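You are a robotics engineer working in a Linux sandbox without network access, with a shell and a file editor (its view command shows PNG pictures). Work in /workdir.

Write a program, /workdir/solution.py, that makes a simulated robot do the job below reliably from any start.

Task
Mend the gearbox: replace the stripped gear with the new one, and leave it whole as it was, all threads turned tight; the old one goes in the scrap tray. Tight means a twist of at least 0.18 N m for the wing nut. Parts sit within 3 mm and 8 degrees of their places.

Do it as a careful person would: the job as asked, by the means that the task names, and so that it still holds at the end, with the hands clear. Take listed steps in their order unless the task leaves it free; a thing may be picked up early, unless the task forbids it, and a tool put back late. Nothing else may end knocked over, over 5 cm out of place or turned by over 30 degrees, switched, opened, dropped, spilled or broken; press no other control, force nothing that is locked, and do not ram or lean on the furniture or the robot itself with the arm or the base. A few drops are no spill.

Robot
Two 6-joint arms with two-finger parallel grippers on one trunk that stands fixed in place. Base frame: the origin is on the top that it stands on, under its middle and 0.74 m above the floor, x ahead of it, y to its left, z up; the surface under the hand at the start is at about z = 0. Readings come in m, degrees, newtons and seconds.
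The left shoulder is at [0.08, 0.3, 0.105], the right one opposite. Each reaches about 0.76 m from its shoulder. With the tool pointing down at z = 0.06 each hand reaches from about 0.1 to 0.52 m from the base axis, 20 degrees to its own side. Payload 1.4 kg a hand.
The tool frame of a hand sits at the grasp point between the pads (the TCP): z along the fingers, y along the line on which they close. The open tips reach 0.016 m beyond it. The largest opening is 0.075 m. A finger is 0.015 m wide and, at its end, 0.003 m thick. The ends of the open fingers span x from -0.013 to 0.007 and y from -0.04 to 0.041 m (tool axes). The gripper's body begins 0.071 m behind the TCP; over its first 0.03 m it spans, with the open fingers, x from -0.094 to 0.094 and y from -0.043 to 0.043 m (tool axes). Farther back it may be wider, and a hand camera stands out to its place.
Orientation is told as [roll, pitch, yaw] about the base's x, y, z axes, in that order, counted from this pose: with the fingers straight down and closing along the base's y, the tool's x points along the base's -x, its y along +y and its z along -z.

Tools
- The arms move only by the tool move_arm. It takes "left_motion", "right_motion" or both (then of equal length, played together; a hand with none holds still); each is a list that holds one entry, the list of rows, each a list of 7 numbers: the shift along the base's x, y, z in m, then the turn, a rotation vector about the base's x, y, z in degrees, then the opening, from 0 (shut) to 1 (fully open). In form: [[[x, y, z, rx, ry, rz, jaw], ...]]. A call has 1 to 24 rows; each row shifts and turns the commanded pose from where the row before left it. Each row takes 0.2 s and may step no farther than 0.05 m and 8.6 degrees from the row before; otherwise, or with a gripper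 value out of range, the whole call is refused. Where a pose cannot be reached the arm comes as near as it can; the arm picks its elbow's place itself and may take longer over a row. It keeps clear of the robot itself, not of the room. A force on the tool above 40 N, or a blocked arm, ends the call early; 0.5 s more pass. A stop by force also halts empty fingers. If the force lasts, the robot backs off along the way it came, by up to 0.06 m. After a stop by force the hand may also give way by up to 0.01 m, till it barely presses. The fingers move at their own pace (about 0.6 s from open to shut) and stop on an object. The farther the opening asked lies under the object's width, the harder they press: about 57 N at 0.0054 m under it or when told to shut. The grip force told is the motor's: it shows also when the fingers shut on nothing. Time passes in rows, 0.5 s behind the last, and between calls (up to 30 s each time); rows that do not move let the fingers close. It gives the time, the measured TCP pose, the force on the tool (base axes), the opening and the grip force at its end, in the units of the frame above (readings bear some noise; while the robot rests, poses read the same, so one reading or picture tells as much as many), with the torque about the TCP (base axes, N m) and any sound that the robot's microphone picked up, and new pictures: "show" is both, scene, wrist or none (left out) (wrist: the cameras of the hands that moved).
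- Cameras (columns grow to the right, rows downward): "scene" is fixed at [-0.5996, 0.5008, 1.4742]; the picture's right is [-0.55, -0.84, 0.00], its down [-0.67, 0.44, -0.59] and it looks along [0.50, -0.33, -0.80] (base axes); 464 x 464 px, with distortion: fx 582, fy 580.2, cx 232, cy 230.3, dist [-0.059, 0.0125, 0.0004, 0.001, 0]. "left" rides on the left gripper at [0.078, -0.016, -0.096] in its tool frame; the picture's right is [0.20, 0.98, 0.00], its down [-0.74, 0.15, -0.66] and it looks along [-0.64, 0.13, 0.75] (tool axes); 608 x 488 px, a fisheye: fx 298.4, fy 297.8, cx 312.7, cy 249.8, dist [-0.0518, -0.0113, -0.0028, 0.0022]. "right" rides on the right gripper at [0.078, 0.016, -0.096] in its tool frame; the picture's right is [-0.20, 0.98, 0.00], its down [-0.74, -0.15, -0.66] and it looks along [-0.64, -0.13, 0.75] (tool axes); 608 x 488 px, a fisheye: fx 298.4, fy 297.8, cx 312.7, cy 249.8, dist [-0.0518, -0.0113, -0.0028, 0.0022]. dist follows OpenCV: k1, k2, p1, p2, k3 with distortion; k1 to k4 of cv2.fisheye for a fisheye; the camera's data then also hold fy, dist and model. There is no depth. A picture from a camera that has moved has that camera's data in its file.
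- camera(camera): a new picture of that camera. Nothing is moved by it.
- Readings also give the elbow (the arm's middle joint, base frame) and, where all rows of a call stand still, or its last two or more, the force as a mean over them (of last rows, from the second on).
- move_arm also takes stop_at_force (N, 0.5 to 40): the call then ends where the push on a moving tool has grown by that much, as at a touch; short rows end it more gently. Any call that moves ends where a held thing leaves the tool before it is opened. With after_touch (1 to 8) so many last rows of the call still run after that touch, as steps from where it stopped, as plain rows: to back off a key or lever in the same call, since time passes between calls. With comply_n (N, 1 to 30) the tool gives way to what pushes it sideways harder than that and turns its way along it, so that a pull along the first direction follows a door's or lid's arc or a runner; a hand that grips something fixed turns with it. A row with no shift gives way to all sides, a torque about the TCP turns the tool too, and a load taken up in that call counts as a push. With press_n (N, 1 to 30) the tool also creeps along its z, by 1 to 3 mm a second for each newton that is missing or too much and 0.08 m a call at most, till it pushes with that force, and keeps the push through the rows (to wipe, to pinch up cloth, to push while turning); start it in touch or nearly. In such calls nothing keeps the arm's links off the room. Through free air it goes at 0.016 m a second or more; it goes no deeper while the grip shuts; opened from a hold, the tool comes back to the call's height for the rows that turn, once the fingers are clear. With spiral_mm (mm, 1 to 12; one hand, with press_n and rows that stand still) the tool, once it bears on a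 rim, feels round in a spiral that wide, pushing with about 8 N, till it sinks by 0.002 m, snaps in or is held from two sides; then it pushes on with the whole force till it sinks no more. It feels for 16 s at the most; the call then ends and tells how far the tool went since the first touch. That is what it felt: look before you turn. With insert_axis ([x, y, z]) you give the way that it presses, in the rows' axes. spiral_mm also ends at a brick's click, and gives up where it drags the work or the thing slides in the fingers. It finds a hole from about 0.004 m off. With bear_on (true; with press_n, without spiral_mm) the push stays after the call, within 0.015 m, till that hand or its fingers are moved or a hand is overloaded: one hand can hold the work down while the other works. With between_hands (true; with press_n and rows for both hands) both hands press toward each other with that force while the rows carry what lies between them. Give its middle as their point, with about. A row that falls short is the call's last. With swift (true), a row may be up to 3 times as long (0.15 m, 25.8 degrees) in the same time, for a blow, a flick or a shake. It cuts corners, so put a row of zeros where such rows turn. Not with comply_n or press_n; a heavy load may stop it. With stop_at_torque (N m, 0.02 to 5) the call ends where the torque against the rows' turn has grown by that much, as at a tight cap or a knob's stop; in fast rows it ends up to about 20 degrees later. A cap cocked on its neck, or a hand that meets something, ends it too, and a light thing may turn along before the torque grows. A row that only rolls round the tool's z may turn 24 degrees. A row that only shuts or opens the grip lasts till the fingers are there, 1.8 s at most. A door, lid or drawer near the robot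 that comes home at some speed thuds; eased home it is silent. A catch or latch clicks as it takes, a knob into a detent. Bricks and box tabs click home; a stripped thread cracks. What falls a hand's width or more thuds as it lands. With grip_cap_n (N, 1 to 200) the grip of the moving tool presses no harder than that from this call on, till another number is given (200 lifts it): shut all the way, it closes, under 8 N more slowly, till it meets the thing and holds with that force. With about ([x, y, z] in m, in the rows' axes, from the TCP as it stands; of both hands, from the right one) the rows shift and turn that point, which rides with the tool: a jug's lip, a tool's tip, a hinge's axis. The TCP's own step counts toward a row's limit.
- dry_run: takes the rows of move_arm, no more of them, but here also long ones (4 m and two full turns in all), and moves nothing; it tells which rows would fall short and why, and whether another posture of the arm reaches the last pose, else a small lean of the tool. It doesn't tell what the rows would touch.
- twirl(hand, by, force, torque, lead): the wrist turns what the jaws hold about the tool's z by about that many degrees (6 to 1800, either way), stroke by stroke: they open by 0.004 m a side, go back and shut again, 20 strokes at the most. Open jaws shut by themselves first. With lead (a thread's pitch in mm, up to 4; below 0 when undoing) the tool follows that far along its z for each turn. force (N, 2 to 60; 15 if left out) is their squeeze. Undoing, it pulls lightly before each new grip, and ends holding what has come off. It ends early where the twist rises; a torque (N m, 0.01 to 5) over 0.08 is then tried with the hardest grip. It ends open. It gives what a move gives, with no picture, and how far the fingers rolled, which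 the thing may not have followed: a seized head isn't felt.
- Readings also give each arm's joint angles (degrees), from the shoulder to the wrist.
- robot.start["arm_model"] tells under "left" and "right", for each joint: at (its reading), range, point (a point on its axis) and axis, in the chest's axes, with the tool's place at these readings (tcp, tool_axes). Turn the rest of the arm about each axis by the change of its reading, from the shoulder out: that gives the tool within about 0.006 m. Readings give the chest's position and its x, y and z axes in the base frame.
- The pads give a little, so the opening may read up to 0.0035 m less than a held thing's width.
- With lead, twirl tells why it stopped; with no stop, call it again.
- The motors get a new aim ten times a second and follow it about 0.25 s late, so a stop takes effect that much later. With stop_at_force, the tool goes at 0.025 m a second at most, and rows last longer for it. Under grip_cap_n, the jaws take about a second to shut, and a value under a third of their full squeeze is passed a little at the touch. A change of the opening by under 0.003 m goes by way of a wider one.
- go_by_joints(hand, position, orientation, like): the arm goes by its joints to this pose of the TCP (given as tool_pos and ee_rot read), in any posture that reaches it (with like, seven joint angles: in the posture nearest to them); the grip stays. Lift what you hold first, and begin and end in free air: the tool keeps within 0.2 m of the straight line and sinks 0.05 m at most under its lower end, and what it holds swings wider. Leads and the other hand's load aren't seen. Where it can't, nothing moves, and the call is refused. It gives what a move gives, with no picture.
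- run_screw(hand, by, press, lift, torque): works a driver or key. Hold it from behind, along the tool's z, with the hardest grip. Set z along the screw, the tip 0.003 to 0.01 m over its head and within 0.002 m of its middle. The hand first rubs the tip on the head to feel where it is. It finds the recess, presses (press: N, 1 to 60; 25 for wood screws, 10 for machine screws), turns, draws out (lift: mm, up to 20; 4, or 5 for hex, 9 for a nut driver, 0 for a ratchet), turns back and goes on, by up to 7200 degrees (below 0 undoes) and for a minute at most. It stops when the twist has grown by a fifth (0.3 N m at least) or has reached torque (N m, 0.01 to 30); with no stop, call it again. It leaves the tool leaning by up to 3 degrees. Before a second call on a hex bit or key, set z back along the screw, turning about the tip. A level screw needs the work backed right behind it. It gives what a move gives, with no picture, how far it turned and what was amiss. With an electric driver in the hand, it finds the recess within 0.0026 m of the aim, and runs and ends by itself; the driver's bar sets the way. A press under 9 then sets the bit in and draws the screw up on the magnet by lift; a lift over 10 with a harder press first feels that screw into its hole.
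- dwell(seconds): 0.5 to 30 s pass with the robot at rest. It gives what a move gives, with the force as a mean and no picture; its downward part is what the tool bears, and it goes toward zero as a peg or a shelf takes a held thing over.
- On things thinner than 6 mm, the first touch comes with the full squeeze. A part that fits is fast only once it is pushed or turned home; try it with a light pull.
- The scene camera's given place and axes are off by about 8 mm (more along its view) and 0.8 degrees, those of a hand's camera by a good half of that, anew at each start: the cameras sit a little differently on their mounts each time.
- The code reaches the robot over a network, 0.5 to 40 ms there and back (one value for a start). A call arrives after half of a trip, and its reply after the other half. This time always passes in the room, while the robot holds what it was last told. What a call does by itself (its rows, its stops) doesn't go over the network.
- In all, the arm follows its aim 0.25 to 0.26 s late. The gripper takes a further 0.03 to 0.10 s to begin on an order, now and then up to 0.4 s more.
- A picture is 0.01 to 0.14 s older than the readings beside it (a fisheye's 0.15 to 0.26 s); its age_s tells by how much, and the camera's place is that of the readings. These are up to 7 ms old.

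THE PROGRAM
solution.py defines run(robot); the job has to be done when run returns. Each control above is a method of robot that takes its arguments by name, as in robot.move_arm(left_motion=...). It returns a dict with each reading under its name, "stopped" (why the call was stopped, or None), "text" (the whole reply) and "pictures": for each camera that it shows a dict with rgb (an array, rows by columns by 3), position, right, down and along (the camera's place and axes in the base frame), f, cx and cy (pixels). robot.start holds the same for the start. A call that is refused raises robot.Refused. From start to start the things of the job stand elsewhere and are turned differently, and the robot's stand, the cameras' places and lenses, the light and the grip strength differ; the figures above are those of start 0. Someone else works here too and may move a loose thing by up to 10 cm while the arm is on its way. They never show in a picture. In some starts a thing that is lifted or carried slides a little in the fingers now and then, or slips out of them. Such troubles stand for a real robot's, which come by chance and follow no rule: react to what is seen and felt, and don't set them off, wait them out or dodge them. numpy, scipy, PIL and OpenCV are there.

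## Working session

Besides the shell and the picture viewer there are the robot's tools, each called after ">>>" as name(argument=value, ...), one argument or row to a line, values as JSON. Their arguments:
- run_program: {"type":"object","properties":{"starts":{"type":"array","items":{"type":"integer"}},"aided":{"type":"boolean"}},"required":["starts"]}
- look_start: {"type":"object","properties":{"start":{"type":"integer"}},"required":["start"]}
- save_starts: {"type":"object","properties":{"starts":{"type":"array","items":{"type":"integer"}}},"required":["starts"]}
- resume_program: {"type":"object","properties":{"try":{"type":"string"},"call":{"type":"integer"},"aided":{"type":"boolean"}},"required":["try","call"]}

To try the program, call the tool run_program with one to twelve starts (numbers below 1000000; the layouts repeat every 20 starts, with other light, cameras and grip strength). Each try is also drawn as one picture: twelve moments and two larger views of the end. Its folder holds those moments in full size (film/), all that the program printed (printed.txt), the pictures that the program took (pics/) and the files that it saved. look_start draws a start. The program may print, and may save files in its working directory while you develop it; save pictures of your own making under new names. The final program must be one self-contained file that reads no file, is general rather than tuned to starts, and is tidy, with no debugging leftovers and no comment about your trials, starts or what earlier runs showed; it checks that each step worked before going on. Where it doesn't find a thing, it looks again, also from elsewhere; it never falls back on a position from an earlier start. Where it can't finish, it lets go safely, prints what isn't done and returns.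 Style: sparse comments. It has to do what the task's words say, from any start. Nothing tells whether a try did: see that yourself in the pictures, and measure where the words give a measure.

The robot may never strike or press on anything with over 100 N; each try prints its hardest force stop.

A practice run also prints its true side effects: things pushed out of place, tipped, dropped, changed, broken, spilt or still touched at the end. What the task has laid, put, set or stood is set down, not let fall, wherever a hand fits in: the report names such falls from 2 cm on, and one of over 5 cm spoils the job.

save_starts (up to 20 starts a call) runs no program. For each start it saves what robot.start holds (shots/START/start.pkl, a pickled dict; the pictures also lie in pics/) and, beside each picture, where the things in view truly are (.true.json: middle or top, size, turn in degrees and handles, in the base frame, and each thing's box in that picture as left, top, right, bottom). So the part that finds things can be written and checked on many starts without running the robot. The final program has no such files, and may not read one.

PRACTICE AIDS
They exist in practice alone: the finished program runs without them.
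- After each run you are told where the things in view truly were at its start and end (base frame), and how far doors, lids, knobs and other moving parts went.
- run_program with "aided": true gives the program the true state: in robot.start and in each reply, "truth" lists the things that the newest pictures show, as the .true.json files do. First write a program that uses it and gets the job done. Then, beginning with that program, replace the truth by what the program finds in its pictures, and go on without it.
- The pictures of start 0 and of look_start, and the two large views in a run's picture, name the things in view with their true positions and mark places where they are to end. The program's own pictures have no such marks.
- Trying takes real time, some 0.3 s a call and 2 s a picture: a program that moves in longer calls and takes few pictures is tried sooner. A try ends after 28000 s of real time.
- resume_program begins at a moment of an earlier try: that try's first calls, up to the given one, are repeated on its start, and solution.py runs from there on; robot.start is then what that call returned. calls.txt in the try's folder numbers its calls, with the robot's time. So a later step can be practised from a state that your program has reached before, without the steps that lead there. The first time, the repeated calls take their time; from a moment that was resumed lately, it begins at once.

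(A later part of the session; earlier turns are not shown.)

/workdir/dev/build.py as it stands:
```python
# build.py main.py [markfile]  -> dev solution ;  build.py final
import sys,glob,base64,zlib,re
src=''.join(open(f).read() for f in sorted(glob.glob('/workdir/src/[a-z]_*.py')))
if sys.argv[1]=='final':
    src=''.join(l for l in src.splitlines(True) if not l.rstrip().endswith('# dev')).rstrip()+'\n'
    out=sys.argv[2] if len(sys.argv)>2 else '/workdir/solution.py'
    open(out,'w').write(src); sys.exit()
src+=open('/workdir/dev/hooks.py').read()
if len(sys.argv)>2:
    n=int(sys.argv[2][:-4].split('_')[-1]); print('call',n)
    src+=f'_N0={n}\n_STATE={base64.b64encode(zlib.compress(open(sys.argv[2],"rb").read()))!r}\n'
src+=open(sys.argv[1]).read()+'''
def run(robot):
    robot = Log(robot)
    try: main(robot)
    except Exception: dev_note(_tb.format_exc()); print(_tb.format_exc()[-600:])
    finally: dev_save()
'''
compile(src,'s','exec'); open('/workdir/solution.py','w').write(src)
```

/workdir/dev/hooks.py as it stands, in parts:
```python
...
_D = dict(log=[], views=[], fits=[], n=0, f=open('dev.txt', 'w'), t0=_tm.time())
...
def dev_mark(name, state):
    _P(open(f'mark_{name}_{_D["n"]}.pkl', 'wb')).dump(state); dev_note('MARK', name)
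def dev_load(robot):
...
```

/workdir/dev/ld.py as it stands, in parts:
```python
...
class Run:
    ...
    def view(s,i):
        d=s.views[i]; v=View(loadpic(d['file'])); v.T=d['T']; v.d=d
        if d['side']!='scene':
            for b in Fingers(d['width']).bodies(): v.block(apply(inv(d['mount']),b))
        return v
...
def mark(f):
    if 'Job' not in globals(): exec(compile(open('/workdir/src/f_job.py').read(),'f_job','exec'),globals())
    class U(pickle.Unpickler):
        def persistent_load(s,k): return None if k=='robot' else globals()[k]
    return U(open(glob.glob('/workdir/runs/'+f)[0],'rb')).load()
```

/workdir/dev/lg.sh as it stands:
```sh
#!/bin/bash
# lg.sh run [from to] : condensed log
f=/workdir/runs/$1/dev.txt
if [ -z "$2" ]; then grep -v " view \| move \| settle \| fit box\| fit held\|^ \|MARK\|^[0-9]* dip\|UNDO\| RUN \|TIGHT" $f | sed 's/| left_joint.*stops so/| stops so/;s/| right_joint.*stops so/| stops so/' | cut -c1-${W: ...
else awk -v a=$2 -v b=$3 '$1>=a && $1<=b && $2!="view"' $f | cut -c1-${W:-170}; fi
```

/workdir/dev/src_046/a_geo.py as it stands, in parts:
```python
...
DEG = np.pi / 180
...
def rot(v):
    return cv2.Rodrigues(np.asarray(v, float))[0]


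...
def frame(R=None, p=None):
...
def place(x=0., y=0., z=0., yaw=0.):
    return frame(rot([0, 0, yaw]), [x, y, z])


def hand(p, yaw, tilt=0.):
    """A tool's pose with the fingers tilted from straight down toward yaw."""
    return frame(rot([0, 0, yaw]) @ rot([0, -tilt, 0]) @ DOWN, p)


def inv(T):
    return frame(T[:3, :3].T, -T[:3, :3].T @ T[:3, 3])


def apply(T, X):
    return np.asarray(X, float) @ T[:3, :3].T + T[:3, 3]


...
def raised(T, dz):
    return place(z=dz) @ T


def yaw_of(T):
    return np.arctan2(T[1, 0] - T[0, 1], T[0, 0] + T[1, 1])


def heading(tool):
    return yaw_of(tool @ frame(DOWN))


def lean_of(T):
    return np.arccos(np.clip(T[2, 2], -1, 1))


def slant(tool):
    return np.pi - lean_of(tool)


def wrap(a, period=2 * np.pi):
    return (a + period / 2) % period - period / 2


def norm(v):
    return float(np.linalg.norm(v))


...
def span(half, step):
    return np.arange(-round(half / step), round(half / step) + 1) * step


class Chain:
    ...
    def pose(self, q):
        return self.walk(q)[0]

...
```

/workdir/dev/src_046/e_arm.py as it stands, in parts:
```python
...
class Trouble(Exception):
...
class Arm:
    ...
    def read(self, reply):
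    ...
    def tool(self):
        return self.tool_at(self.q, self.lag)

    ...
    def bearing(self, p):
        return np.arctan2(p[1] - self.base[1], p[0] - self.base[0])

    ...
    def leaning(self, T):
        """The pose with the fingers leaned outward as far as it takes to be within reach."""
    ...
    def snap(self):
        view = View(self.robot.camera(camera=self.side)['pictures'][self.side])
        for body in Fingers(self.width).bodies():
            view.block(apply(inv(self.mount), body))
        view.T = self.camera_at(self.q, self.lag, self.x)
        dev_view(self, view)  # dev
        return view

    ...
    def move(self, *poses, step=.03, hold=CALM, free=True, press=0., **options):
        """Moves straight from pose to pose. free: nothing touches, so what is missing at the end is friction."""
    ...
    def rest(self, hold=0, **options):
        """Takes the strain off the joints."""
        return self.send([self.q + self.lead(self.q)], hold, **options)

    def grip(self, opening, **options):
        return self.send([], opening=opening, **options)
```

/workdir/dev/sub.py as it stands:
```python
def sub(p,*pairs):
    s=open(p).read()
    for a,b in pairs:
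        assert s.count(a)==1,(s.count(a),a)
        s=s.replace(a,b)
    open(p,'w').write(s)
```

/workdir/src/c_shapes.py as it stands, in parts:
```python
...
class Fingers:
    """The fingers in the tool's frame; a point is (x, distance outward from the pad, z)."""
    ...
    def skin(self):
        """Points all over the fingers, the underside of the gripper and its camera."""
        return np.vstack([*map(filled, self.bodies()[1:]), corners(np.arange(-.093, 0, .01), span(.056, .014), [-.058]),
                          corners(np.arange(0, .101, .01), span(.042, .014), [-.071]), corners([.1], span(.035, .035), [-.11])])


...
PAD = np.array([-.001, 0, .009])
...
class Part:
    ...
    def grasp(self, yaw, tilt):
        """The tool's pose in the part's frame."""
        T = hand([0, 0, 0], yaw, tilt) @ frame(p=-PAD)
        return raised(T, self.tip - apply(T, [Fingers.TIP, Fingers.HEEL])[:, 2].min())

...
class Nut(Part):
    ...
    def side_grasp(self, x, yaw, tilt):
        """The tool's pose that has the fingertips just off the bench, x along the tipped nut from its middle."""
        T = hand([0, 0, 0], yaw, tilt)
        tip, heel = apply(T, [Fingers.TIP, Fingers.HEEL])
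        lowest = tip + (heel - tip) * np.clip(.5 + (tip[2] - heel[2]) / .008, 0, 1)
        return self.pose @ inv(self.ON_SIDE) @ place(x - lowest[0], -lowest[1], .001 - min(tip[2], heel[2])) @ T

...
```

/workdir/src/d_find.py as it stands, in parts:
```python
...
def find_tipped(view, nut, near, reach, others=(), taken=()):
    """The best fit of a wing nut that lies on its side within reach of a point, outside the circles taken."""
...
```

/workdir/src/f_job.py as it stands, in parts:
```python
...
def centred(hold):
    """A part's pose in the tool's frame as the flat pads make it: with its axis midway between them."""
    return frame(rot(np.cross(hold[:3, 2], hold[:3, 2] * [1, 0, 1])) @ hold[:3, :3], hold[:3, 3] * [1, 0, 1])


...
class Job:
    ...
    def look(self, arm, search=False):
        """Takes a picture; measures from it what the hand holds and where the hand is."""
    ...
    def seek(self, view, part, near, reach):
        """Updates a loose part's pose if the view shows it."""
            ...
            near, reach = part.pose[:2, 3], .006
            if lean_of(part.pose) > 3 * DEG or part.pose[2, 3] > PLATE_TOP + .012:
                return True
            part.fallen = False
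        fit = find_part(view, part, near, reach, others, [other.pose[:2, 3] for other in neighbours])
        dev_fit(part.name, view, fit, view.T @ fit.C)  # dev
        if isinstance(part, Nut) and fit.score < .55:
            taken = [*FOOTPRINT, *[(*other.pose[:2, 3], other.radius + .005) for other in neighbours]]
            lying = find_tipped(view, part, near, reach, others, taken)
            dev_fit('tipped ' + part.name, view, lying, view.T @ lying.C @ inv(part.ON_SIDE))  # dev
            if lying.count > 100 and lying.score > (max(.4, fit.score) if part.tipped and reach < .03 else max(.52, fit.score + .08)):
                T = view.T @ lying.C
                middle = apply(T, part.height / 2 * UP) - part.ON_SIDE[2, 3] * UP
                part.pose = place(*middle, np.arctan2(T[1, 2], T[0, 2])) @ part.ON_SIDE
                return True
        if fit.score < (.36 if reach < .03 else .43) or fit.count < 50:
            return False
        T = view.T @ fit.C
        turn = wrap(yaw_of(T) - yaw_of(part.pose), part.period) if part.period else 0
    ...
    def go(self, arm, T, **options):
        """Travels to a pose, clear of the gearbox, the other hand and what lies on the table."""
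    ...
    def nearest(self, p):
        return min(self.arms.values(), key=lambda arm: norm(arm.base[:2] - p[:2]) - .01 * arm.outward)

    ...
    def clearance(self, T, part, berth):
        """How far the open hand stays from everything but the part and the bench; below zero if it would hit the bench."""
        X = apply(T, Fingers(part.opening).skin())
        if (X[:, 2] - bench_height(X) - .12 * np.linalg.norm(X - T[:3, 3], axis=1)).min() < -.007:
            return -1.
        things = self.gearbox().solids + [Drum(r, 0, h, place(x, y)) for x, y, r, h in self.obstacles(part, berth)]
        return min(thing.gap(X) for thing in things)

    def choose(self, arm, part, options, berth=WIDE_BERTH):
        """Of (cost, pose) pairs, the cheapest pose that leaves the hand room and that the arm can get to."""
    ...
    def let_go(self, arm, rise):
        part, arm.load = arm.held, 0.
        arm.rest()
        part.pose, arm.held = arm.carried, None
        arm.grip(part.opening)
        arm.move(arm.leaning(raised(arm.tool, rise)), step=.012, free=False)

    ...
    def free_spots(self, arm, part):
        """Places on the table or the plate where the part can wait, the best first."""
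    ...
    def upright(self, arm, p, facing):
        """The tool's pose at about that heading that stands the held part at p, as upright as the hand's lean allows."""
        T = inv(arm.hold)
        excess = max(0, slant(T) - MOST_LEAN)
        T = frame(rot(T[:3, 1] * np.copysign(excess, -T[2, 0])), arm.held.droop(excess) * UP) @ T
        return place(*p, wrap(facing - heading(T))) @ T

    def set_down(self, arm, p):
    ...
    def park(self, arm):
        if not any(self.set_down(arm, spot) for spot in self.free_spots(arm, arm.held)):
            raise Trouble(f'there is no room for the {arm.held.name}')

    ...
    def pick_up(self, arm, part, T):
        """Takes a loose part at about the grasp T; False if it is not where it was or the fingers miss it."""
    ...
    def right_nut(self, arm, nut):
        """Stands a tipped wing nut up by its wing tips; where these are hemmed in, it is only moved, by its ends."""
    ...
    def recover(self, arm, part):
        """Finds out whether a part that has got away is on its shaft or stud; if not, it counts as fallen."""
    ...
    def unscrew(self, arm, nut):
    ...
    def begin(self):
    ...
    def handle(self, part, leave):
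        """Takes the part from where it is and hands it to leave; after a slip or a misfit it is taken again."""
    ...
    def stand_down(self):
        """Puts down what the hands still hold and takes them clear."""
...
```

```bash
cd /workdir; cat > /tmp/e.py <<'E'
exec(open('dev/sub.py').read())
sub('src/f_job.py',("lying = find_tipped(view, part, near, reach, others, taken)","lying = find_tipped(view, part, near, reach + .009, others, taken)"),("max(.52, fit.score + .08)","max(.49, fit.score + .08)"))
E
python /tmp/e.py
cat > exp/tip.py <<'E'
import random
def tip_over(J,A,nut,rng,how):
    spots=[p for p,_ in zip(J.free_spots(A,nut),range(25))]
    for _ in range(20):
        p=rng.choice(spots); T=J.choose(A,nut,[(0,J.upright(A,p,A.bearing(p)+rng.uniform(-80,80)*DEG))])
        if T is not None: break
    if how=='drop':
        J.go(A,A.leaning(raised(T,.13))); A.grip(nut.opening); dev_note('DROPPED',p)
        A.rest(3); J.recover(A,nut); return
    J.go(A,A.leaning(raised(T,.025))); J.look(A); T=J.upright(A,p,heading(T))
    A.move(raised(T,-.004),step=.005,free=False); J.let_go(A,.0165); J.loose.append(nut)
    s=rng.choice((-1,1))
    A.move(A.tool@frame(p=[0,s*.034,0]),step=.02,free=False)
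    A.move(A.leaning(raised(A.tool,.05)),step=.012)
    dev_note('PUSHED',nut.pose[:3,3])
def main(robot):
    if '_STATE' in globals(): J=dev_load(robot)
    else:
        J=Job(robot); J.stage=0; J.begin()
        nut=J.nuts[0]; A=J.nearest(nut.seat[:2,3]); J.unscrew(A,nut); dev_mark('s0',J)
    nut=J.nuts[0]; A=J.nearest(nut.seat[:2,3])
    rng=random.Random(int(abs(robot.start['left_tool_pos'][0])*1e4))
    try:
        for k,how in enumerate(('push','push','drop')):
            if A.held: tip_over(J,A,nut,rng,how); dev_mark(f't{k}',J)
            dev_note('STEP',k,how,_D.get('time'))
            J.handle(nut,lambda arm:None); dev_note('GOT')
        J.park(A)
        dev_note('DONE'); print('DONE')
    except Trouble as e:
        dev_note('FAIL',e,_tb.format_exc()); print('FAIL',e)
        dev_mark('fail',J)
        for A in J.arms.values(): A.snap()
    J.stand_down()
E
cat > /tmp/a.py <<'E'
exec(open('dev/ld.py').read())
R=Run('047_start208'); J=mark('047_start208/mark_s10_471.pkl'); nut=J.nuts[0]; A=J.arms['left']
t=time.time(); print(J.seek(R.view(98),nut,np.array([-.012,.18]),.12),nut.tipped,nut.pose,time.time()-t)
def dev_note(*a): print(*a)
J.pick_up=lambda arm,part,T: print(T,apply(T,[Fingers.TIP,Fingers.HEEL]))
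J.right_nut(A,nut)
ok={}
for p in [p for p,_ in zip(J.free_spots(A,nut),range(40))][::8]:
    print(p)
    for yaw in range(0,360,30):
        nut.pose=place(*p,yaw*DEG)@nut.ON_SIDE; J.pick_up=lambda *a:None; res=[]
        dev_note=lambda *a: res.append(a[1:])
        t=time.time()
        try: J.right_nut(A,nut)
        except Elsewhere: res.append('X')
        print('  ',res[0],end='')
    print(round(time.time()-t,1))
E
python /tmp/a.py
```

```text
True True [[-0.     -0.1699 -0.9855  0.0015]
 [ 0.     -0.9855  0.1699  0.1282]
 [-1.      0.      0.      0.0057]
 [ 0.      0.      0.      1.    ]] 9.561849594116211Traceback (most recent call last):
  File "/tmp/a.py", line 6, in <module>
    J.right_nut(A,nut)
    ~~~~~~~~~~~^^^^^^^
  File "f_job", line 405, in right_nut
  File "f_job", line 214, in choose
  File "/workdir/src/e_arm.py", line 115, in passes
    return 'fall short' not in self.robot.dry_run(**{self.side + '_motion': [rows]})['text']
                               ^^^^^^^^^^^^^^^^^^
AttributeError: 'NoneType' object has no attribute 'dry_run'
```

```bash
cd /workdir; sed -i 's/^t=time.time(); print(J.seek/class Rb:\n    def dry_run(s,**k): return dict(text="")\nA.robot=Rb()\n&/' /tmp/a.py; python /tmp/a.py; sed -n 100,116p src/e_arm.py
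```

```text
True True [[-0.     -0.1699 -0.9855  0.0015]
 [ 0.     -0.9855  0.1699  0.1282]
 [-1.      0.      0.      0.0057]
 [ 0.      0.      0.      1.    ]] 9.487354040145874
RIGHT False 15 94
[[-0.1641 -0.9855 -0.044  -0.0054]
 [-0.9519  0.1699 -0.2551  0.1306]
 [ 0.2588  0.     -0.9659  0.0144]
 [ 0.      0.      0.      1.    ]] [[-0.0074  0.1201  0.0007]
 [-0.0047  0.1327 -0.0012]]
[-0.0133  0.2033  0.    ]
   (True, 22, -1)   (True, 30, 29)   (True, 30, 58)   (True, 38, -93)   (True, 38, -62)   (True, 38, -32)   (True, 38, -1)   (True, 38, 30)   (True, 30, 61)   (True, 30, -89)   (True, 0, -59)   (True, 30, -30)0.2
[-0.0533  0.2029  0.    ]
   (True, 30, -1)   (True, 30, 28)   (True, 30, 58)   (True, 38, -93)   (True, 38, -63)   (True, 38, -32)   (True, 38, -1)   (True, 38, 31)   (True, 30, 61)   (True, 30, -89)   (True, 30, -59)   (True, 30, -30)0.2
[-0.0565  0.1612  0.    ]
   (True, 30, 9)   (True, 30, 38)   (True, 30, 68)   (True, 38, -83)   (True, 38, -53)   (True, 38, -22)   (True, 38, 10)   (True, 38, 41)   (True, 38, 72)   (True, 0, 100)   (True, 0, -49)   (True, 0, -20)0.1
[-0.15    0.0333  0.    ]
   (True, 0, 48)   (True, 22, -102)   (True, 38, -73)   (True, 38, -42)   (True, 22, -11)   (True, 22, 20)   (True, 38, 52)   (True, 38, 82)   (True, 8, 110)   (True, 15, -39)   (True, 0, -10)   (True, 0, 19)0.1
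[-0.2445  0.4962  0.    ]
   (True, 30, -79)   (True, 30, -50)   (True, 22, -20)   (True, 22, 9)   (True, 30, 38)   (True, 30, 68)   (True, 38, -83)   (True, 38, -52)   (True, 38, -21)   (True, 38, 10)   (True, 38, 41)   (True, 38, 71)0.2
        """How far the joints stay from their limits at this pose; below zero where it is out of reach."""
        bearing = self.bearing(T[:3, 3])
        q = self.joints_for(T, self.q_start + self.senses * [bearing - yaw_of(self.world), 0, 0, 0, 0, wrap(heading(T) - bearing)])
        return -1. if q is None else self.chain.room(q) - 2.5 * DEG

    def passes(self, poses):
        """Whether the arm gets through these poses without meeting a limit or the robot's body."""
        rows, last, q = [], self.aim, self.q
        for T in poses[::-(len(poses) // 20 + 1)][::-1]:
            q = self.joints_for(T, q)
            if q is None or self.chain.room(q) < DEG:
                return False
            S = self.chain.pose(q + self.lead(q))
            rows.append([*(S - last)[:3, 3].tolist(), *np.degrees(rotvec(S[:3, :3] @ last[:3, :3].T)).tolist(), 1.])
            last = S
        return 'fall short' not in self.robot.dry_run(**{self.side + '_motion': [rows]})['text']
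```

```bash
cd /workdir; python dev/build.py exp/tip.py
```

```text
(no output)
```

>>> run_program(
  starts=[0,1,3,4,5,6,7,8],
)

```text
start 0: the program ran to its end; ended at 281 s after 169 calls; force stops 0; side effects: none; picture: runs/048_start0/film.png
truly, at the start (base frame, m): new gear middle [0.27, 0.321, 0.018], turned 151.0 degrees; gearbox cover middle [0.31, 0.05, 0.072], turned -90.0 degrees; wing nut middle [0.31, 0.123, 0.073], turned -90.0 degrees; wing nut middle [0.31, -0.023, 0.073], turned -90.0 degrees; spline cap middle [0.31, 0.05, 0.108], turned -90.0 degrees; scrap tray top [0.32, -0.27, 0.004], turned -90.0 degrees; scrap tray middle [0.32, -0.27, 0.015], turned -90.0 degrees; leaflet middle [0.599, 0.079, 0.133], turned -70.0 degrees; parts bin middle [0.665, -0.48, 0.063], turned -88.0 degrees
truly, at the end (base frame, m): new gear middle [0.27, 0.321, 0.018], turned 151.0 degrees; gearbox cover middle [0.31, 0.05, 0.072], turned -90.0 degrees; wing nut middle [0.296, 0.211, 0.01], turned 159.0 degrees; wing nut middle [0.31, -0.023, 0.073], turned -90.0 degrees; spline cap middle [0.31, 0.05, 0.108], turned -90.0 degrees; scrap tray top [0.32, -0.27, 0.004], turned -90.0 degrees; scrap tray middle [0.32, -0.27, 0.015], turned -90.0 degrees; parts bin middle [0.665, -0.48, 0.063], turned -88.0 degrees; leaflet middle [0.599, 0.079, 0.133], turned -70.0 degrees
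DONE

start 1: the program ran to its end; ended at 296 s after 173 calls; force stops 0; side effects: none; picture: runs/048_start1/film.png
truly, at the start (base frame, m): new gear middle [0.367, 0.334, 0.018], turned 166.0 degrees; gearbox cover middle [0.31, 0.1, 0.072], turned -90.0 degrees; wing nut middle [0.31, 0.173, 0.073], turned -90.0 degrees; wing nut middle [0.31, 0.027, 0.073], turned -90.0 degrees; spline cap middle [0.31, 0.1, 0.108], turned -90.0 degrees; scrap tray top [0.32, -0.22, 0.004], turned -90.0 degrees; scrap tray middle [0.32, -0.22, 0.015], turned -90.0 degrees; leaflet middle [0.651, 0.2, 0.133], turned -82.0 degrees; parts bin middle [0.665, -0.43, 0.063], turned -88.0 degrees
truly, at the end (base frame, m): new gear middle [0.367, 0.334, 0.018], turned 166.0 degrees; gearbox cover middle [0.31, 0.1, 0.072], turned -90.0 degrees; wing nut middle [0.173, 0.116, 0.01], turned 119.0 degrees; wing nut middle [0.31, 0.027, 0.073], turned -90.0 degrees; spline cap middle [0.31, 0.1, 0.108], turned -90.0 degrees; scrap tray top [0.32, -0.22, 0.004], turned -90.0 degrees; scrap tray middle [0.32, -0.22, 0.015], turned -90.0 degrees; parts bin middle [0.665, -0.43, 0.063], turned -88.0 degrees; leaflet middle [0.651, 0.2, 0.133], turned -82.0 degrees
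DONE

start 3: the program ran to its end; ended at 270 s after 164 calls; force stops 0; side effects: none; picture: runs/048_start3/film.png
truly, at the start (base frame, m): new gear middle [0.197, 0.381, 0.018], turned 158.0 degrees; gearbox cover middle [0.36, 0.1, 0.072], turned -90.0 degrees; wing nut middle [0.36, 0.173, 0.073], turned -90.0 degrees; wing nut middle [0.36, 0.027, 0.073], turned -90.0 degrees; spline cap middle [0.36, 0.1, 0.108], turned -90.0 degrees; scrap tray top [0.37, -0.22, 0.004], turned -90.0 degrees; scrap tray middle [0.37, -0.22, 0.015], turned -90.0 degrees; parts bin middle [0.715, -0.43, 0.063], turned -88.0 degrees; leaflet middle [0.668, -0.025, 0.133], turned -94.0 degrees
truly, at the end (base frame, m): new gear middle [0.197, 0.381, 0.018], turned 158.0 degrees; gearbox cover middle [0.36, 0.1, 0.072], turned -90.0 degrees; wing nut middle [0.345, 0.293, 0.01], turned 180.0 degrees; wing nut middle [0.36, 0.027, 0.073], turned -90.0 degrees; spline cap middle [0.36, 0.1, 0.108], turned -90.0 degrees; scrap tray top [0.37, -0.22, 0.004], turned -90.0 degrees; scrap tray middle [0.37, -0.22, 0.015], turned -90.0 degrees
DONE

start 4: the program ran to its end; ended at 299 s after 173 calls; force stops 0; side effects: none; picture: runs/048_start4/film.png
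truly, at the start (base frame, m): new gear middle [0.166, 0.222, 0.018], turned 91.0 degrees; gearbox cover middle [0.31, -0.05, 0.072], turned -90.0 degrees; wing nut middle [0.31, 0.023, 0.073], turned -90.0 degrees; wing nut middle [0.31, -0.123, 0.073], turned -90.0 degrees; spline cap middle [0.31, -0.05, 0.108], turned -90.0 degrees; scrap tray top [0.32, -0.37, 0.004], turned -90.0 degrees; scrap tray middle [0.32, -0.37, 0.015], turned -90.0 degrees; leaflet middle [0.564, -0.121, 0.133], turned -86.0 degrees; parts bin middle [0.665, -0.58, 0.063], turned -88.0 degrees
truly, at the end (base frame, m): new gear middle [0.166, 0.222, 0.018], turned 91.0 degrees; gearbox cover middle [0.31, -0.05, 0.072], turned -90.0 degrees; wing nut middle [0.294, 0.138, 0.01], turned 141.0 degrees; wing nut middle [0.31, -0.123, 0.073], turned -90.0 degrees; spline cap middle [0.31, -0.05, 0.108], turned -90.0 degrees; scrap tray top [0.32, -0.37, 0.004], turned -90.0 degrees; scrap tray middle [0.32, -0.37, 0.015], turned -90.0 degrees; leaflet middle [0.564, -0.121, 0.133], turned -86.0 degrees; parts bin middle [0.665, -0.58, 0.063], turned -88.0 degrees
DONE

start 5: the program ran to its end; ended at 277 s after 169 calls; force stops 0; side effects: none; picture: runs/048_start5/film.png
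truly, at the start (base frame, m): new gear middle [0.248, 0.303, 0.018], turned -165.0 degrees; gearbox cover middle [0.26, 0.1, 0.072], turned -90.0 degrees; wing nut middle [0.26, 0.173, 0.073], turned -90.0 degrees; wing nut middle [0.26, 0.027, 0.073], turned -90.0 degrees; spline cap middle [0.26, 0.1, 0.108], turned -90.0 degrees; scrap tray top [0.27, -0.22, 0.004], turned -90.0 degrees; scrap tray middle [0.27, -0.22, 0.015], turned -90.0 degrees; leaflet middle [0.57, 0.202, 0.133], turned -85.0 degrees; parts bin middle [0.615, -0.43, 0.063], turned -88.0 degrees
truly, at the end (base frame, m): new gear middle [0.248, 0.303, 0.018], turned -165.0 degrees; gearbox cover middle [0.26, 0.1, 0.072], turned -90.0 degrees; wing nut middle [0.034, 0.586, 0.01], turned -85.0 degrees; wing nut middle [0.26, 0.027, 0.073], turned -90.0 degrees; spline cap middle [0.26, 0.1, 0.108], turned -90.0 degrees; scrap tray top [0.27, -0.22, 0.004], turned -90.0 degrees; scrap tray middle [0.27, -0.22, 0.015], turned -90.0 degrees; leaflet middle [0.57, 0.202, 0.133], turned -85.0 degrees; parts bin middle [0.615, -0.43, 0.063], turned -88.0 degrees
DONE

start 6: the program ran to its end; ended at 282 s after 171 calls; force stops 0; side effects: none; picture: runs/048_start6/film.png
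truly, at the start (base frame, m): new gear middle [0.265, 0.279, 0.018], turned -6.0 degrees; gearbox cover middle [0.26, 0.0, 0.072], turned -90.0 degrees; wing nut middle [0.26, 0.073, 0.073], turned -90.0 degrees; wing nut middle [0.26, -0.073, 0.073], turned -90.0 degrees; spline cap middle [0.26, 0.0, 0.108], turned -90.0 degrees; scrap tray top [0.27, -0.32, 0.004], turned -90.0 degrees; scrap tray middle [0.27, -0.32, 0.015], turned -90.0 degrees; leaflet middle [0.554, -0.058, 0.133], turned -87.0 degrees; parts bin middle [0.615, -0.53, 0.063], turned -88.0 degrees
truly, at the end (base frame, m): new gear middle [0.265, 0.279, 0.018], turned -6.0 degrees; gearbox cover middle [0.26, 0.0, 0.072], turned -90.0 degrees; wing nut middle [0.249, 0.166, 0.01], turned 145.0 degrees; wing nut middle [0.26, -0.073, 0.073], turned -90.0 degrees; spline cap middle [0.26, 0.0, 0.108], turned -90.0 degrees; scrap tray top [0.27, -0.32, 0.004], turned -90.0 degrees; scrap tray middle [0.27, -0.32, 0.015], turned -90.0 degrees; parts bin middle [0.615, -0.53, 0.063], turned -88.0 degrees; leaflet middle [0.554, -0.058, 0.133], turned -87.0 degrees
DONE

start 7: the program ran to its end; ended at 290 s after 173 calls; force stops 0; side effects: none; picture: runs/048_start7/film.png
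truly, at the start (base frame, m): new gear middle [0.305, 0.205, 0.018], turned -171.0 degrees; gearbox cover middle [0.31, 0.0, 0.072], turned -90.0 degrees; wing nut middle [0.31, 0.073, 0.073], turned -90.0 degrees; wing nut middle [0.31, -0.073, 0.073], turned -90.0 degrees; spline cap middle [0.31, 0.0, 0.108], turned -90.0 degrees; scrap tray top [0.32, -0.32, 0.004], turned -90.0 degrees; scrap tray middle [0.32, -0.32, 0.015], turned -90.0 degrees; leaflet middle [0.596, -0.135, 0.133], turned -83.0 degrees; parts bin middle [0.665, -0.53, 0.063], turned -88.0 degrees
truly, at the end (base frame, m): new gear middle [0.354, 0.248, 0.018], turned -168.0 degrees; gearbox cover middle [0.31, 0.0, 0.072], turned -90.0 degrees; wing nut middle [0.183, 0.087, 0.01], turned 119.0 degrees; wing nut middle [0.31, -0.073, 0.073], turned -90.0 degrees; spline cap middle [0.31, 0.0, 0.108], turned -90.0 degrees; scrap tray top [0.32, -0.32, 0.004], turned -90.0 degrees; scrap tray middle [0.32, -0.32, 0.015], turned -90.0 degrees; leaflet middle [0.596, -0.135, 0.133], turned -83.0 degrees; parts bin middle [0.665, -0.53, 0.063], turned -88.0 degrees
DONE

start 8: the program ran to its end; ended at 278 s after 170 calls; force stops 0; side effects: none; picture: runs/048_start8/film.png
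truly, at the start (base frame, m): new gear middle [0.437, 0.369, 0.018], turned 110.0 degrees; gearbox cover middle [0.36, 0.1, 0.072], turned -90.0 degrees; wing nut middle [0.36, 0.173, 0.073], turned -90.0 degrees; wing nut middle [0.36, 0.027, 0.073], turned -90.0 degrees; spline cap middle [0.36, 0.1, 0.108], turned -90.0 degrees; scrap tray top [0.37, -0.22, 0.004], turned -90.0 degrees; scrap tray middle [0.37, -0.22, 0.015], turned -90.0 degrees; leaflet middle [0.685, 0.073, 0.133], turned -84.0 degrees; parts bin middle [0.715, -0.43, 0.063], turned -88.0 degrees
truly, at the end (base frame, m): new gear middle [0.437, 0.369, 0.018], turned 110.0 degrees; gearbox cover middle [0.36, 0.1, 0.072], turned -90.0 degrees; wing nut middle [0.334, 0.273, 0.01], turned 176.0 degrees; wing nut middle [0.36, 0.027, 0.073], turned -90.0 degrees; spline cap middle [0.36, 0.1, 0.108], turned -90.0 degrees; scrap tray top [0.37, -0.22, 0.004], turned -90.0 degrees; scrap tray middle [0.37, -0.22, 0.015], turned -90.0 degrees
DONE
```

```bash
cd /workdir; for s in 0 1 3 4 5 6 7 8; do echo == $s; W=110 dev/lg.sh 048_start$s | sed -n '/PUSHED/,$p' | grep "fit \|RIGHT\|HELD\|LOST\|DROPPED\|GOT\|ELSE\|SHORT" | awk '{ if ($2=="fit") printf "%s:%s%s ", $1, ($3=="tipped"?"T":($3=="shaft"?"S":"u")), ($3=="first"?$6:$7); else printf "[%s] ", substr($0,1,30); if ($2=="GOT") print ""}'; echo; done
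```

```text
== 0
102:u0.67 105:u0.63 109:u0.58 [114 HELD 0.4] [114 GOT] 
125:u0.59 128:u0.57 132:u0.46 132:T0.31 [136 HELD 0.5] [136 GOT] 
[139 DROPPED [-0.2126  0.5438  ] 143:u0.61 146:u0.59 150:u0.52 150:T0.39 [156 HELD 0.4] [156 GOT] 
165:u0.6 
== 1
101:u0.63 104:u0.6 108:u0.48 108:T0.36 [114 HELD 0.3] [114 GOT] 
126:u0.68 129:u0.62 133:u0.51 133:T0.38 [139 HELD 0.7] [139 GOT] 
[143 DROPPED [-0.1377  0.0178  ] 147:S0.21 147:u0.63 149:u0.64 152:u0.61 156:u0.54 156:T0.37 [161 HELD 0.8] [161 GOT] 
169:u0.63 
== 3
100:u0.63 103:u0.63 107:u0.57 [110 HELD 0.0] [110 GOT] 
121:u0.68 124:u0.64 128:u0.51 128:T0.34 [132 HELD 0.2] [132 GOT] 
[135 DROPPED [-0.0421  0.318   ] 139:u0.56 142:u0.64 146:u0.58 [152 HELD 0.1] [152 GOT] 
160:u0.63 
== 4
104:u0.73 107:u0.68 111:u0.57 [117 HELD 0.1] [117 GOT] 
128:u0.66 131:u0.67 135:u0.5 135:T0.33 [141 HELD 0.3] [141 GOT] 
[144 DROPPED [0.013  0.2293 0. ] 148:S0.34 148:u0.36 148:T0.48 150:u0.64 153:u0.73 157:u0.5 157:T0.39 [161 HELD 0.1] [161 GOT] 
169:u0.66 
== 5
102:u0.55 102:T0.38 105:u0.53 105:T0.38 109:u0.52 109:T0.35 [114 HELD 1.3] [114 GOT] 
125:u0.72 128:u0.52 128:T0.37 132:u0.51 132:T0.33 [137 HELD 0.5] [137 GOT] 
[140 DROPPED [-0.2496  0.488   ] 144:u0.59 147:u0.5 147:T0.35 151:u0.52 151:T0.39 [157 HELD 1.5] [157 GOT] 
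165:u0.53 165:T0.32 
== 6
105:u0.71 108:u0.66 112:u0.55 [116 HELD 0.1] [116 GOT] 
127:u0.59 130:u0.52 130:T0.28 134:u0.55 [140 HELD 0.4] [140 GOT] 
[143 DROPPED [-0.2288  0.5828  ] 147:u0.64 150:u0.6 154:u0.59 [158 HELD 0.1] [158 GOT] 
167:u0.64 
== 7
104:u0.65 107:u0.65 111:u0.54 111:T0.37 [117 HELD 0.1] [117 GOT] 
128:u0.61 131:u0.56 135:u0.47 135:T0.37 [140 HELD 1.4] [140 GOT] 
[143 DROPPED [-0.2225  0.5732  ] 147:u0.65 150:u0.59 154:u0.47 154:T0.35 [160 HELD 1.2] [160 GOT] 
169:u0.63 
== 8
101:u0.67 104:u0.63 108:u0.55 108:T0.38 [114 HELD 0.1] [114 GOT] 
126:u0.64 129:u0.56 133:u0.55 133:T0.37 [138 HELD 0.1] [138 GOT] 
[141 DROPPED [-0.0441  0.2952  ] 145:u0.64 148:u0.66 152:u0.49 152:T0.35 [158 HELD 0.2] [158 GOT] 
166:u0.62 
```

```bash
cd /workdir; cat > exp/tip.py <<'E'
import random
def tip_over(J,A,nut,rng,how):
    J.park(A)
    nut.width,nut.leeway,nut.opening=.0345,.005,.056
    best=None
    for tilt in (38,32,26):
        opts=[(0,nut.pose@hand([0,0,.0147],yaw,tilt*DEG)@frame(p=-PAD)) for yaw in (0,np.pi)]
        T=J.choose(A,nut,opts)
        if T is not None: break
    assert T is not None
    nut.tip=.01
    ok=J.pick_up(A,nut,T); dev_note('WINGS',ok,A.width,tilt); del nut.tip
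    if not ok: raise Trouble('wings')
    nut.width=A.width
    spots=[p for p,_ in zip(J.free_spots(A,nut),range(25))]
    for _ in range(400):
        p=rng.choice(spots); yaw=rng.uniform(0,2*np.pi); hgt=.003
        if how=='edge':
            p=np.array([rng.uniform(-.07,-.0),.1152+.024,0]) if A.side=='left' and rng.random()<.5 else np.array([-.0848-.024,rng.uniform(-.1,.1),0])
            yaw=(0 if p[1]>.12 else np.pi/2)+rng.choice((0,np.pi))+rng.uniform(-.3,.3); hgt=.012
        opts=[(0,place(*p[:2],hgt,yaw)@nut.ON_SIDE@place(z=.01)@frame(rot([0,-8*DEG,0]))@place(z=-.01,yaw=f)@inv(A.hold)) for f in (0,np.pi)]
        opts=[o for o in opts if slant(o[1])<58*DEG]
        T=J.choose(A,nut,opts)
        if T is not None: break
    assert T is not None
    J.go(A,A.leaning(raised(T,.025))); J.look(A)
    A.move(T,step=.005,free=False); J.let_go(A,.05); J.loose.append(nut)
    nut.width,nut.leeway,nut.opening=Nut.width,Nut.leeway,Nut.opening
    dev_note('LAID',p,round(yaw/DEG))
    nut.pose=place(p[0]+rng.uniform(-.03,.03),p[1]+rng.uniform(-.03,.03))
def main(robot):
    if '_STATE' in globals(): J=dev_load(robot)
    else:
        J=Job(robot); J.stage=0; J.begin()
        nut=J.nuts[0]; A=J.nearest(nut.seat[:2,3]); J.unscrew(A,nut); dev_mark('s0',J)
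    nut=J.nuts[0]; A=J.nearest(nut.seat[:2,3])
    rng=random.Random(int(abs(robot.start['left_tool_pos'][0])*1e4))
    try:
        for k,how in enumerate(('free','edge','free')):
            if A.held: tip_over(J,A,nut,rng,how); dev_mark(f't{k}',J)
            dev_note('STEP',k,how,_D.get('time'))
            J.handle(nut,lambda arm:None); dev_note('GOT')
        J.park(A)
        dev_note('DONE'); print('DONE')
    except Trouble as e:
        dev_note('FAIL',e,_tb.format_exc()); print('FAIL',e)
        dev_mark('fail',J)
        for A in J.arms.values(): A.snap()
    J.stand_down()
E
cat > /tmp/a.py <<'E'
exec(open('dev/ld.py').read())
import random
for s in (0,1,3,4,5,6,7,8):
    J=mark(f'048_start{s}/mark_s0_*.pkl'); nut=J.nuts[0]; A=J.arms['left']; R=Run(f'048_start{s}')
    exec(open('exp/tip.py').read())
    class Rb:
        def dry_run(s,**k): return dict(text="")
    A.robot=Rb()
    def park(arm):
        p=next(J.free_spots(A,nut)); nut.pose=J.upright(A,p,A.bearing(p))@A.hold; nut.pose=place(*nut.pose[:3,3],yaw_of(nut.pose)); A.held=None
    def pick(arm,part,T): A.held=part; A.hold=inv(T)@part.pose; A.width=.035; return True
    J.park=park; J.pick_up=pick; J.go=J.look=A.move=J.let_go=lambda *a,**k:None; J.is_clear=lambda *a:True
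    dev_note=lambda *a: print(*a,end=' | ')
    for how in ('free','edge'):
        A.held=nut; A.hold=inv(nut.grasp(90*DEG,12*DEG))
        try: tip_over(J,A,nut,random.Random(s),how)
        except AssertionError: print('ASSERT')
    print()
E
python /tmp/a.py
```

```text
WINGS True 0.035 26 | ASSERT
WINGS True 0.035 26 | ASSERT

ASSERT
ASSERT

WINGS True 0.035 38 | ASSERT
WINGS True 0.035 38 | ASSERT

WINGS True 0.035 38 | ASSERT
WINGS True 0.035 38 | ASSERT

WINGS True 0.035 38 | ASSERT
WINGS True 0.035 38 | ASSERT

WINGS True 0.035 26 | ASSERT
WINGS True 0.035 26 | ASSERT

WINGS True 0.035 26 | ASSERT
WINGS True 0.035 26 | ASSERT

WINGS True 0.035 38 | ASSERT
WINGS True 0.035 38 | ASSERT
```

```bash
cd /workdir; cat > /tmp/a.py <<'E'
exec(open('dev/ld.py').read())
J=mark(f'048_start3/mark_s0_*.pkl'); nut=J.nuts[0]; A=J.arms['left']
class Rb:
    def dry_run(s,**k): return dict(text="")
A.robot=Rb(); J.is_clear=lambda *a:True
nut.opening=.056
for yaw,s in ((0,-1),(np.pi,1)):
  for tilt in (0,15,22,30,38):
    nut.pose=nut.ON_SIDE; A.hold=centred(inv(nut.side_grasp(.006,yaw,s*tilt*DEG))@nut.pose); A.held=nut
    res=[]
    for p in [p for p,_ in zip(J.free_spots(A,nut),range(40))][::8]:
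        U=J.upright(A,p,A.bearing(p))
        T=J.choose(A,nut,[(.008*abs(spin)**1.5,J.upright(A,p,A.bearing(p)+spin)) for spin in span(100,20)*DEG])
        res.append(None if T is None else round(wrap(heading(T)-A.bearing(p))/DEG))
    X=apply(U,Fingers(.056).skin()); N=U@A.hold
    print(round(yaw),tilt,res,'slant',round(slant(U)/DEG),'nut lean',round(lean_of(N)/DEG),'nut z',N[2,3].round(4),'low',X[:,2].min().round(4),(X[:,2]-.12*np.linalg.norm(X-U[:3,3],axis=1)).min().round(4))
E
python /tmp/a.py
```

```text
0 0 [20, 0, 60, 40, -40] slant 36 nut lean 54 nut z 0.0154 low 0.0168 0.0126
0 15 [20, 0, 60, 60, -40] slant 36 nut lean 39 nut z 0.012 low 0.0139 0.0096
0 22 [20, 0, 60, 60, -40] slant 36 nut lean 32 nut z 0.0101 low 0.0119 0.0077
0 30 [20, 20, 60, 60, -40] slant 36 nut lean 24 nut z 0.0077 low 0.0107 0.0065
0 38 [20, 20, 60, 60, -40] slant 36 nut lean 16 nut z 0.0052 low 0.0099 0.0057
3 0 [60, 60, -60, -40, -60] slant 36 nut lean 54 nut z 0.0154 low 0.0152 0.008
3 15 [60, 60, -60, -40, -60] slant 36 nut lean 39 nut z 0.012 low 0.0137 0.0065
3 22 [60, 60, -60, -40, -60] slant 36 nut lean 32 nut z 0.0101 low 0.0136 0.0064
3 30 [60, 60, -60, -40, -60] slant 36 nut lean 24 nut z 0.0077 low 0.0132 0.006
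3 38 [60, 60, -60, -40, -60] slant 36 nut lean 16 nut z 0.0052 low 0.0123 0.0052
```

```bash
cd /workdir; cat > /tmp/e.py <<'E'
exec(open('dev/sub.py').read())
sub('exp/tip.py',
("""    for tilt in (38,32,26):
        opts=[(0,nut.pose@hand([0,0,.0147],yaw,tilt*DEG)""","""    for tilt in (-38,38,-32,32,-26,26):
        opts=[(0,nut.pose@hand([0,0,.0147],yaw,tilt*DEG)"""),
("""        opts=[(0,place(*p[:2],hgt,yaw)@nut.ON_SIDE@place(z=.01)@frame(rot([0,-8*DEG,0]))@place(z=-.01,yaw=f)@inv(A.hold)) for f in (0,np.pi)]
        opts=[o for o in opts if slant(o[1])<58*DEG]
""","""        opts=[(h*9,place(*p[:2],hgt+h,yaw)@nut.ON_SIDE@place(z=.01)@frame(rot([0,-3*DEG,0]))@place(z=-.01,yaw=f)@inv(A.hold)) for f in (0,np.pi) for h in np.arange(0,.003+_*.0003,.003)]
        opts=[o for o in opts if slant(o[1])<64*DEG and J.clearance(raised(o[1],-.008),nut,.06)>0]
"""),
("dev_note('LAID',p,round(yaw/DEG))","dev_note('LAID',p,round(yaw/DEG),round(slant(T)/DEG),apply(T@A.hold,[0,0,.01])[2].round(3))"))
E
python /tmp/e.py
cat > /tmp/a.py <<'E'
exec(open('dev/ld.py').read())
import random
for s in (0,1,3,4,5,6,7,8):
    J=mark(f'048_start{s}/mark_s0_*.pkl'); nut=J.nuts[0]; A=J.arms['left']; R=Run(f'048_start{s}')
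    exec(open('exp/tip.py').read())
    class Rb:
        def dry_run(s,**k): return dict(text="")
    A.robot=Rb()
    def park(arm):
        p=next(J.free_spots(A,nut)); nut.pose=J.upright(A,p,A.bearing(p))@A.hold; nut.pose=place(*nut.pose[:3,3],yaw_of(nut.pose)); A.held=None
    def pick(arm,part,T): A.held=part; A.hold=inv(T)@part.pose; A.width=.035; return True
    J.park=park; J.pick_up=pick; J.go=J.look=A.move=J.let_go=lambda *a,**k:None; J.is_clear=lambda *a:True
    dev_note=lambda *a: print(*a,end=' | ')
    for how in ('free','edge'):
        A.held=nut; A.hold=inv(nut.grasp(90*DEG,12*DEG))
        try: tip_over(J,A,nut,random.Random(s),how)
        except AssertionError: print('ASSERT',sys.exc_info()[2].tb_next.tb_lineno)
    print()
E
time python /tmp/a.py
```

```text
WINGS True 0.035 26 | LAID [-0.2615  0.504   0.    ] 187 61 0.065 | WINGS True 0.035 26 | ASSERT 25

WINGS True 0.035 -38 | LAID [-0.2466  0.4686  0.    ] 254 49 0.041 | WINGS True 0.035 -38 | LAID [-0.1088 -0.0717  0.    ] 100 49 0.041 | 
WINGS True 0.035 -38 | LAID [-0.0346  0.1912  0.    ] 191 49 0.041 | WINGS True 0.035 -38 | LAID [-0.0633  0.1392  0.    ] 194 49 0.041 | 
WINGS True 0.035 -38 | LAID [0.0153 0.2836 0.    ] 229 49 0.041 | WINGS True 0.035 -38 | LAID [-0.1088 -0.0862  0.    ] 105 49 0.041 | 
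WINGS True 0.035 -38 | LAID [-0.2012  0.4715  0.    ] 254 49 0.041 | WINGS True 0.035 -38 | LAID [-0.1088  0.0147  0.    ] 86 49 0.041 | 
WINGS True 0.035 26 | LAID [-0.307   0.5859  0.    ] 5 61 0.065 | WINGS True 0.035 26 | ASSERT 25

WINGS True 0.035 -38 | LAID [0.0283 0.3423 0.    ] 130 49 0.041 | WINGS True 0.035 -38 | LAID [-0.059   0.1392  0.    ] 163 49 0.041 | 
WINGS True 0.035 38 | LAID [-0.0629  0.2884  0.    ] 109 49 0.044 | WINGS True 0.035 38 | LAID [-0.1088  0.072   0.    ] 73 49 0.044 | 
real	0m37.671s
user	0m35.581s
sys	0m0.344s
```

```bash
cd /workdir; cat > /tmp/e.py <<'E'
exec(open('dev/sub.py').read())
sub('exp/tip.py',
("""frame(rot([0,-3*DEG,0]))@place(z=-.01,yaw=f)@inv(A.hold)) for f in (0,np.pi) for h in np.arange(0,.003+_*.0003,.003)]""","""frame(rot([0,-e*DEG,0]))@place(z=-.01,yaw=f)@inv(A.hold)) for f in (0,np.pi) for h,e in ((0,10),(0,16),(.002,22),(.006,22),(.012,22))[:3+_//20]]"""),
("J.clearance(raised(o[1],-.008),nut,.06)>0","J.clearance(raised(o[1],-.006),nut,.06)>0"),("hgt=.003","hgt=.004"),("hgt=.012","hgt=.009"))
E
python /tmp/e.py; time python /tmp/a.py
```

```text
WINGS True 0.035 26 | LAID [-0.2805  0.4814  0.    ] 47 42 0.024 | WINGS True 0.035 26 | LAID [-0.0511  0.1392  0.    ] 17 42 0.029 | 
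WINGS True 0.035 -38 | LAID [-0.2222  0.4874  0.    ] 205 30 0.014 | WINGS True 0.035 -38 | LAID [-0.1088 -0.0147  0.    ] 106 30 0.023 | 
WINGS True 0.035 -38 | LAID [-0.0358  0.1668  0.    ] 213 30 0.014 | WINGS True 0.035 -38 | LAID [-0.1088  0.0264  0.    ] 95 30 0.023 | 
WINGS True 0.035 -38 | LAID [-0.0007  0.1733  0.    ] 109 30 0.014 | WINGS True 0.035 -38 | LAID [-0.1088 -0.0701  0.    ] 92 30 0.023 | 
WINGS True 0.035 -38 | LAID [-0.2687  0.4637  0.    ] 286 30 0.014 | WINGS True 0.035 -38 | LAID [-0.1088 -0.0183  0.    ] 103 30 0.023 | 
WINGS True 0.035 26 | LAID [-0.0516  0.1751  0.    ] 360 42 0.024 | WINGS True 0.035 26 | LAID [-0.0577  0.1392  0.    ] 15 42 0.029 | 
WINGS True 0.035 -38 | LAID [-0.2225  0.5732  0.    ] 341 30 0.014 | WINGS True 0.035 -38 | LAID [-0.1088  0.0031  0.    ] 89 30 0.023 | 
WINGS True 0.035 38 | LAID [-0.0682  0.1785  0.    ] 45 30 0.014 | WINGS True 0.035 38 | LAID [-0.1088 -0.0057  0.    ] 281 30 0.023 | 
real	0m6.087s
user	0m5.644s
sys	0m0.249s
```

```bash
cd /workdir; cat > /tmp/e.py <<'E'
exec(open('dev/sub.py').read())
sub('exp/tip.py',("    J.park(A)\n    nut.width","    any(J.set_down(A,p) for p in J.free_spots(A,nut) if norm(p)>.3 and norm(p-A.base)>.26) or J.park(A)\n    nut.width"),
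("hgt=.009","hgt=.005"),("+.024,0])","+.026,0])"),("-.0848-.024","-.0848-.026"))
E
python /tmp/e.py; python dev/build.py exp/tip.py
```

```text
(no output)
```

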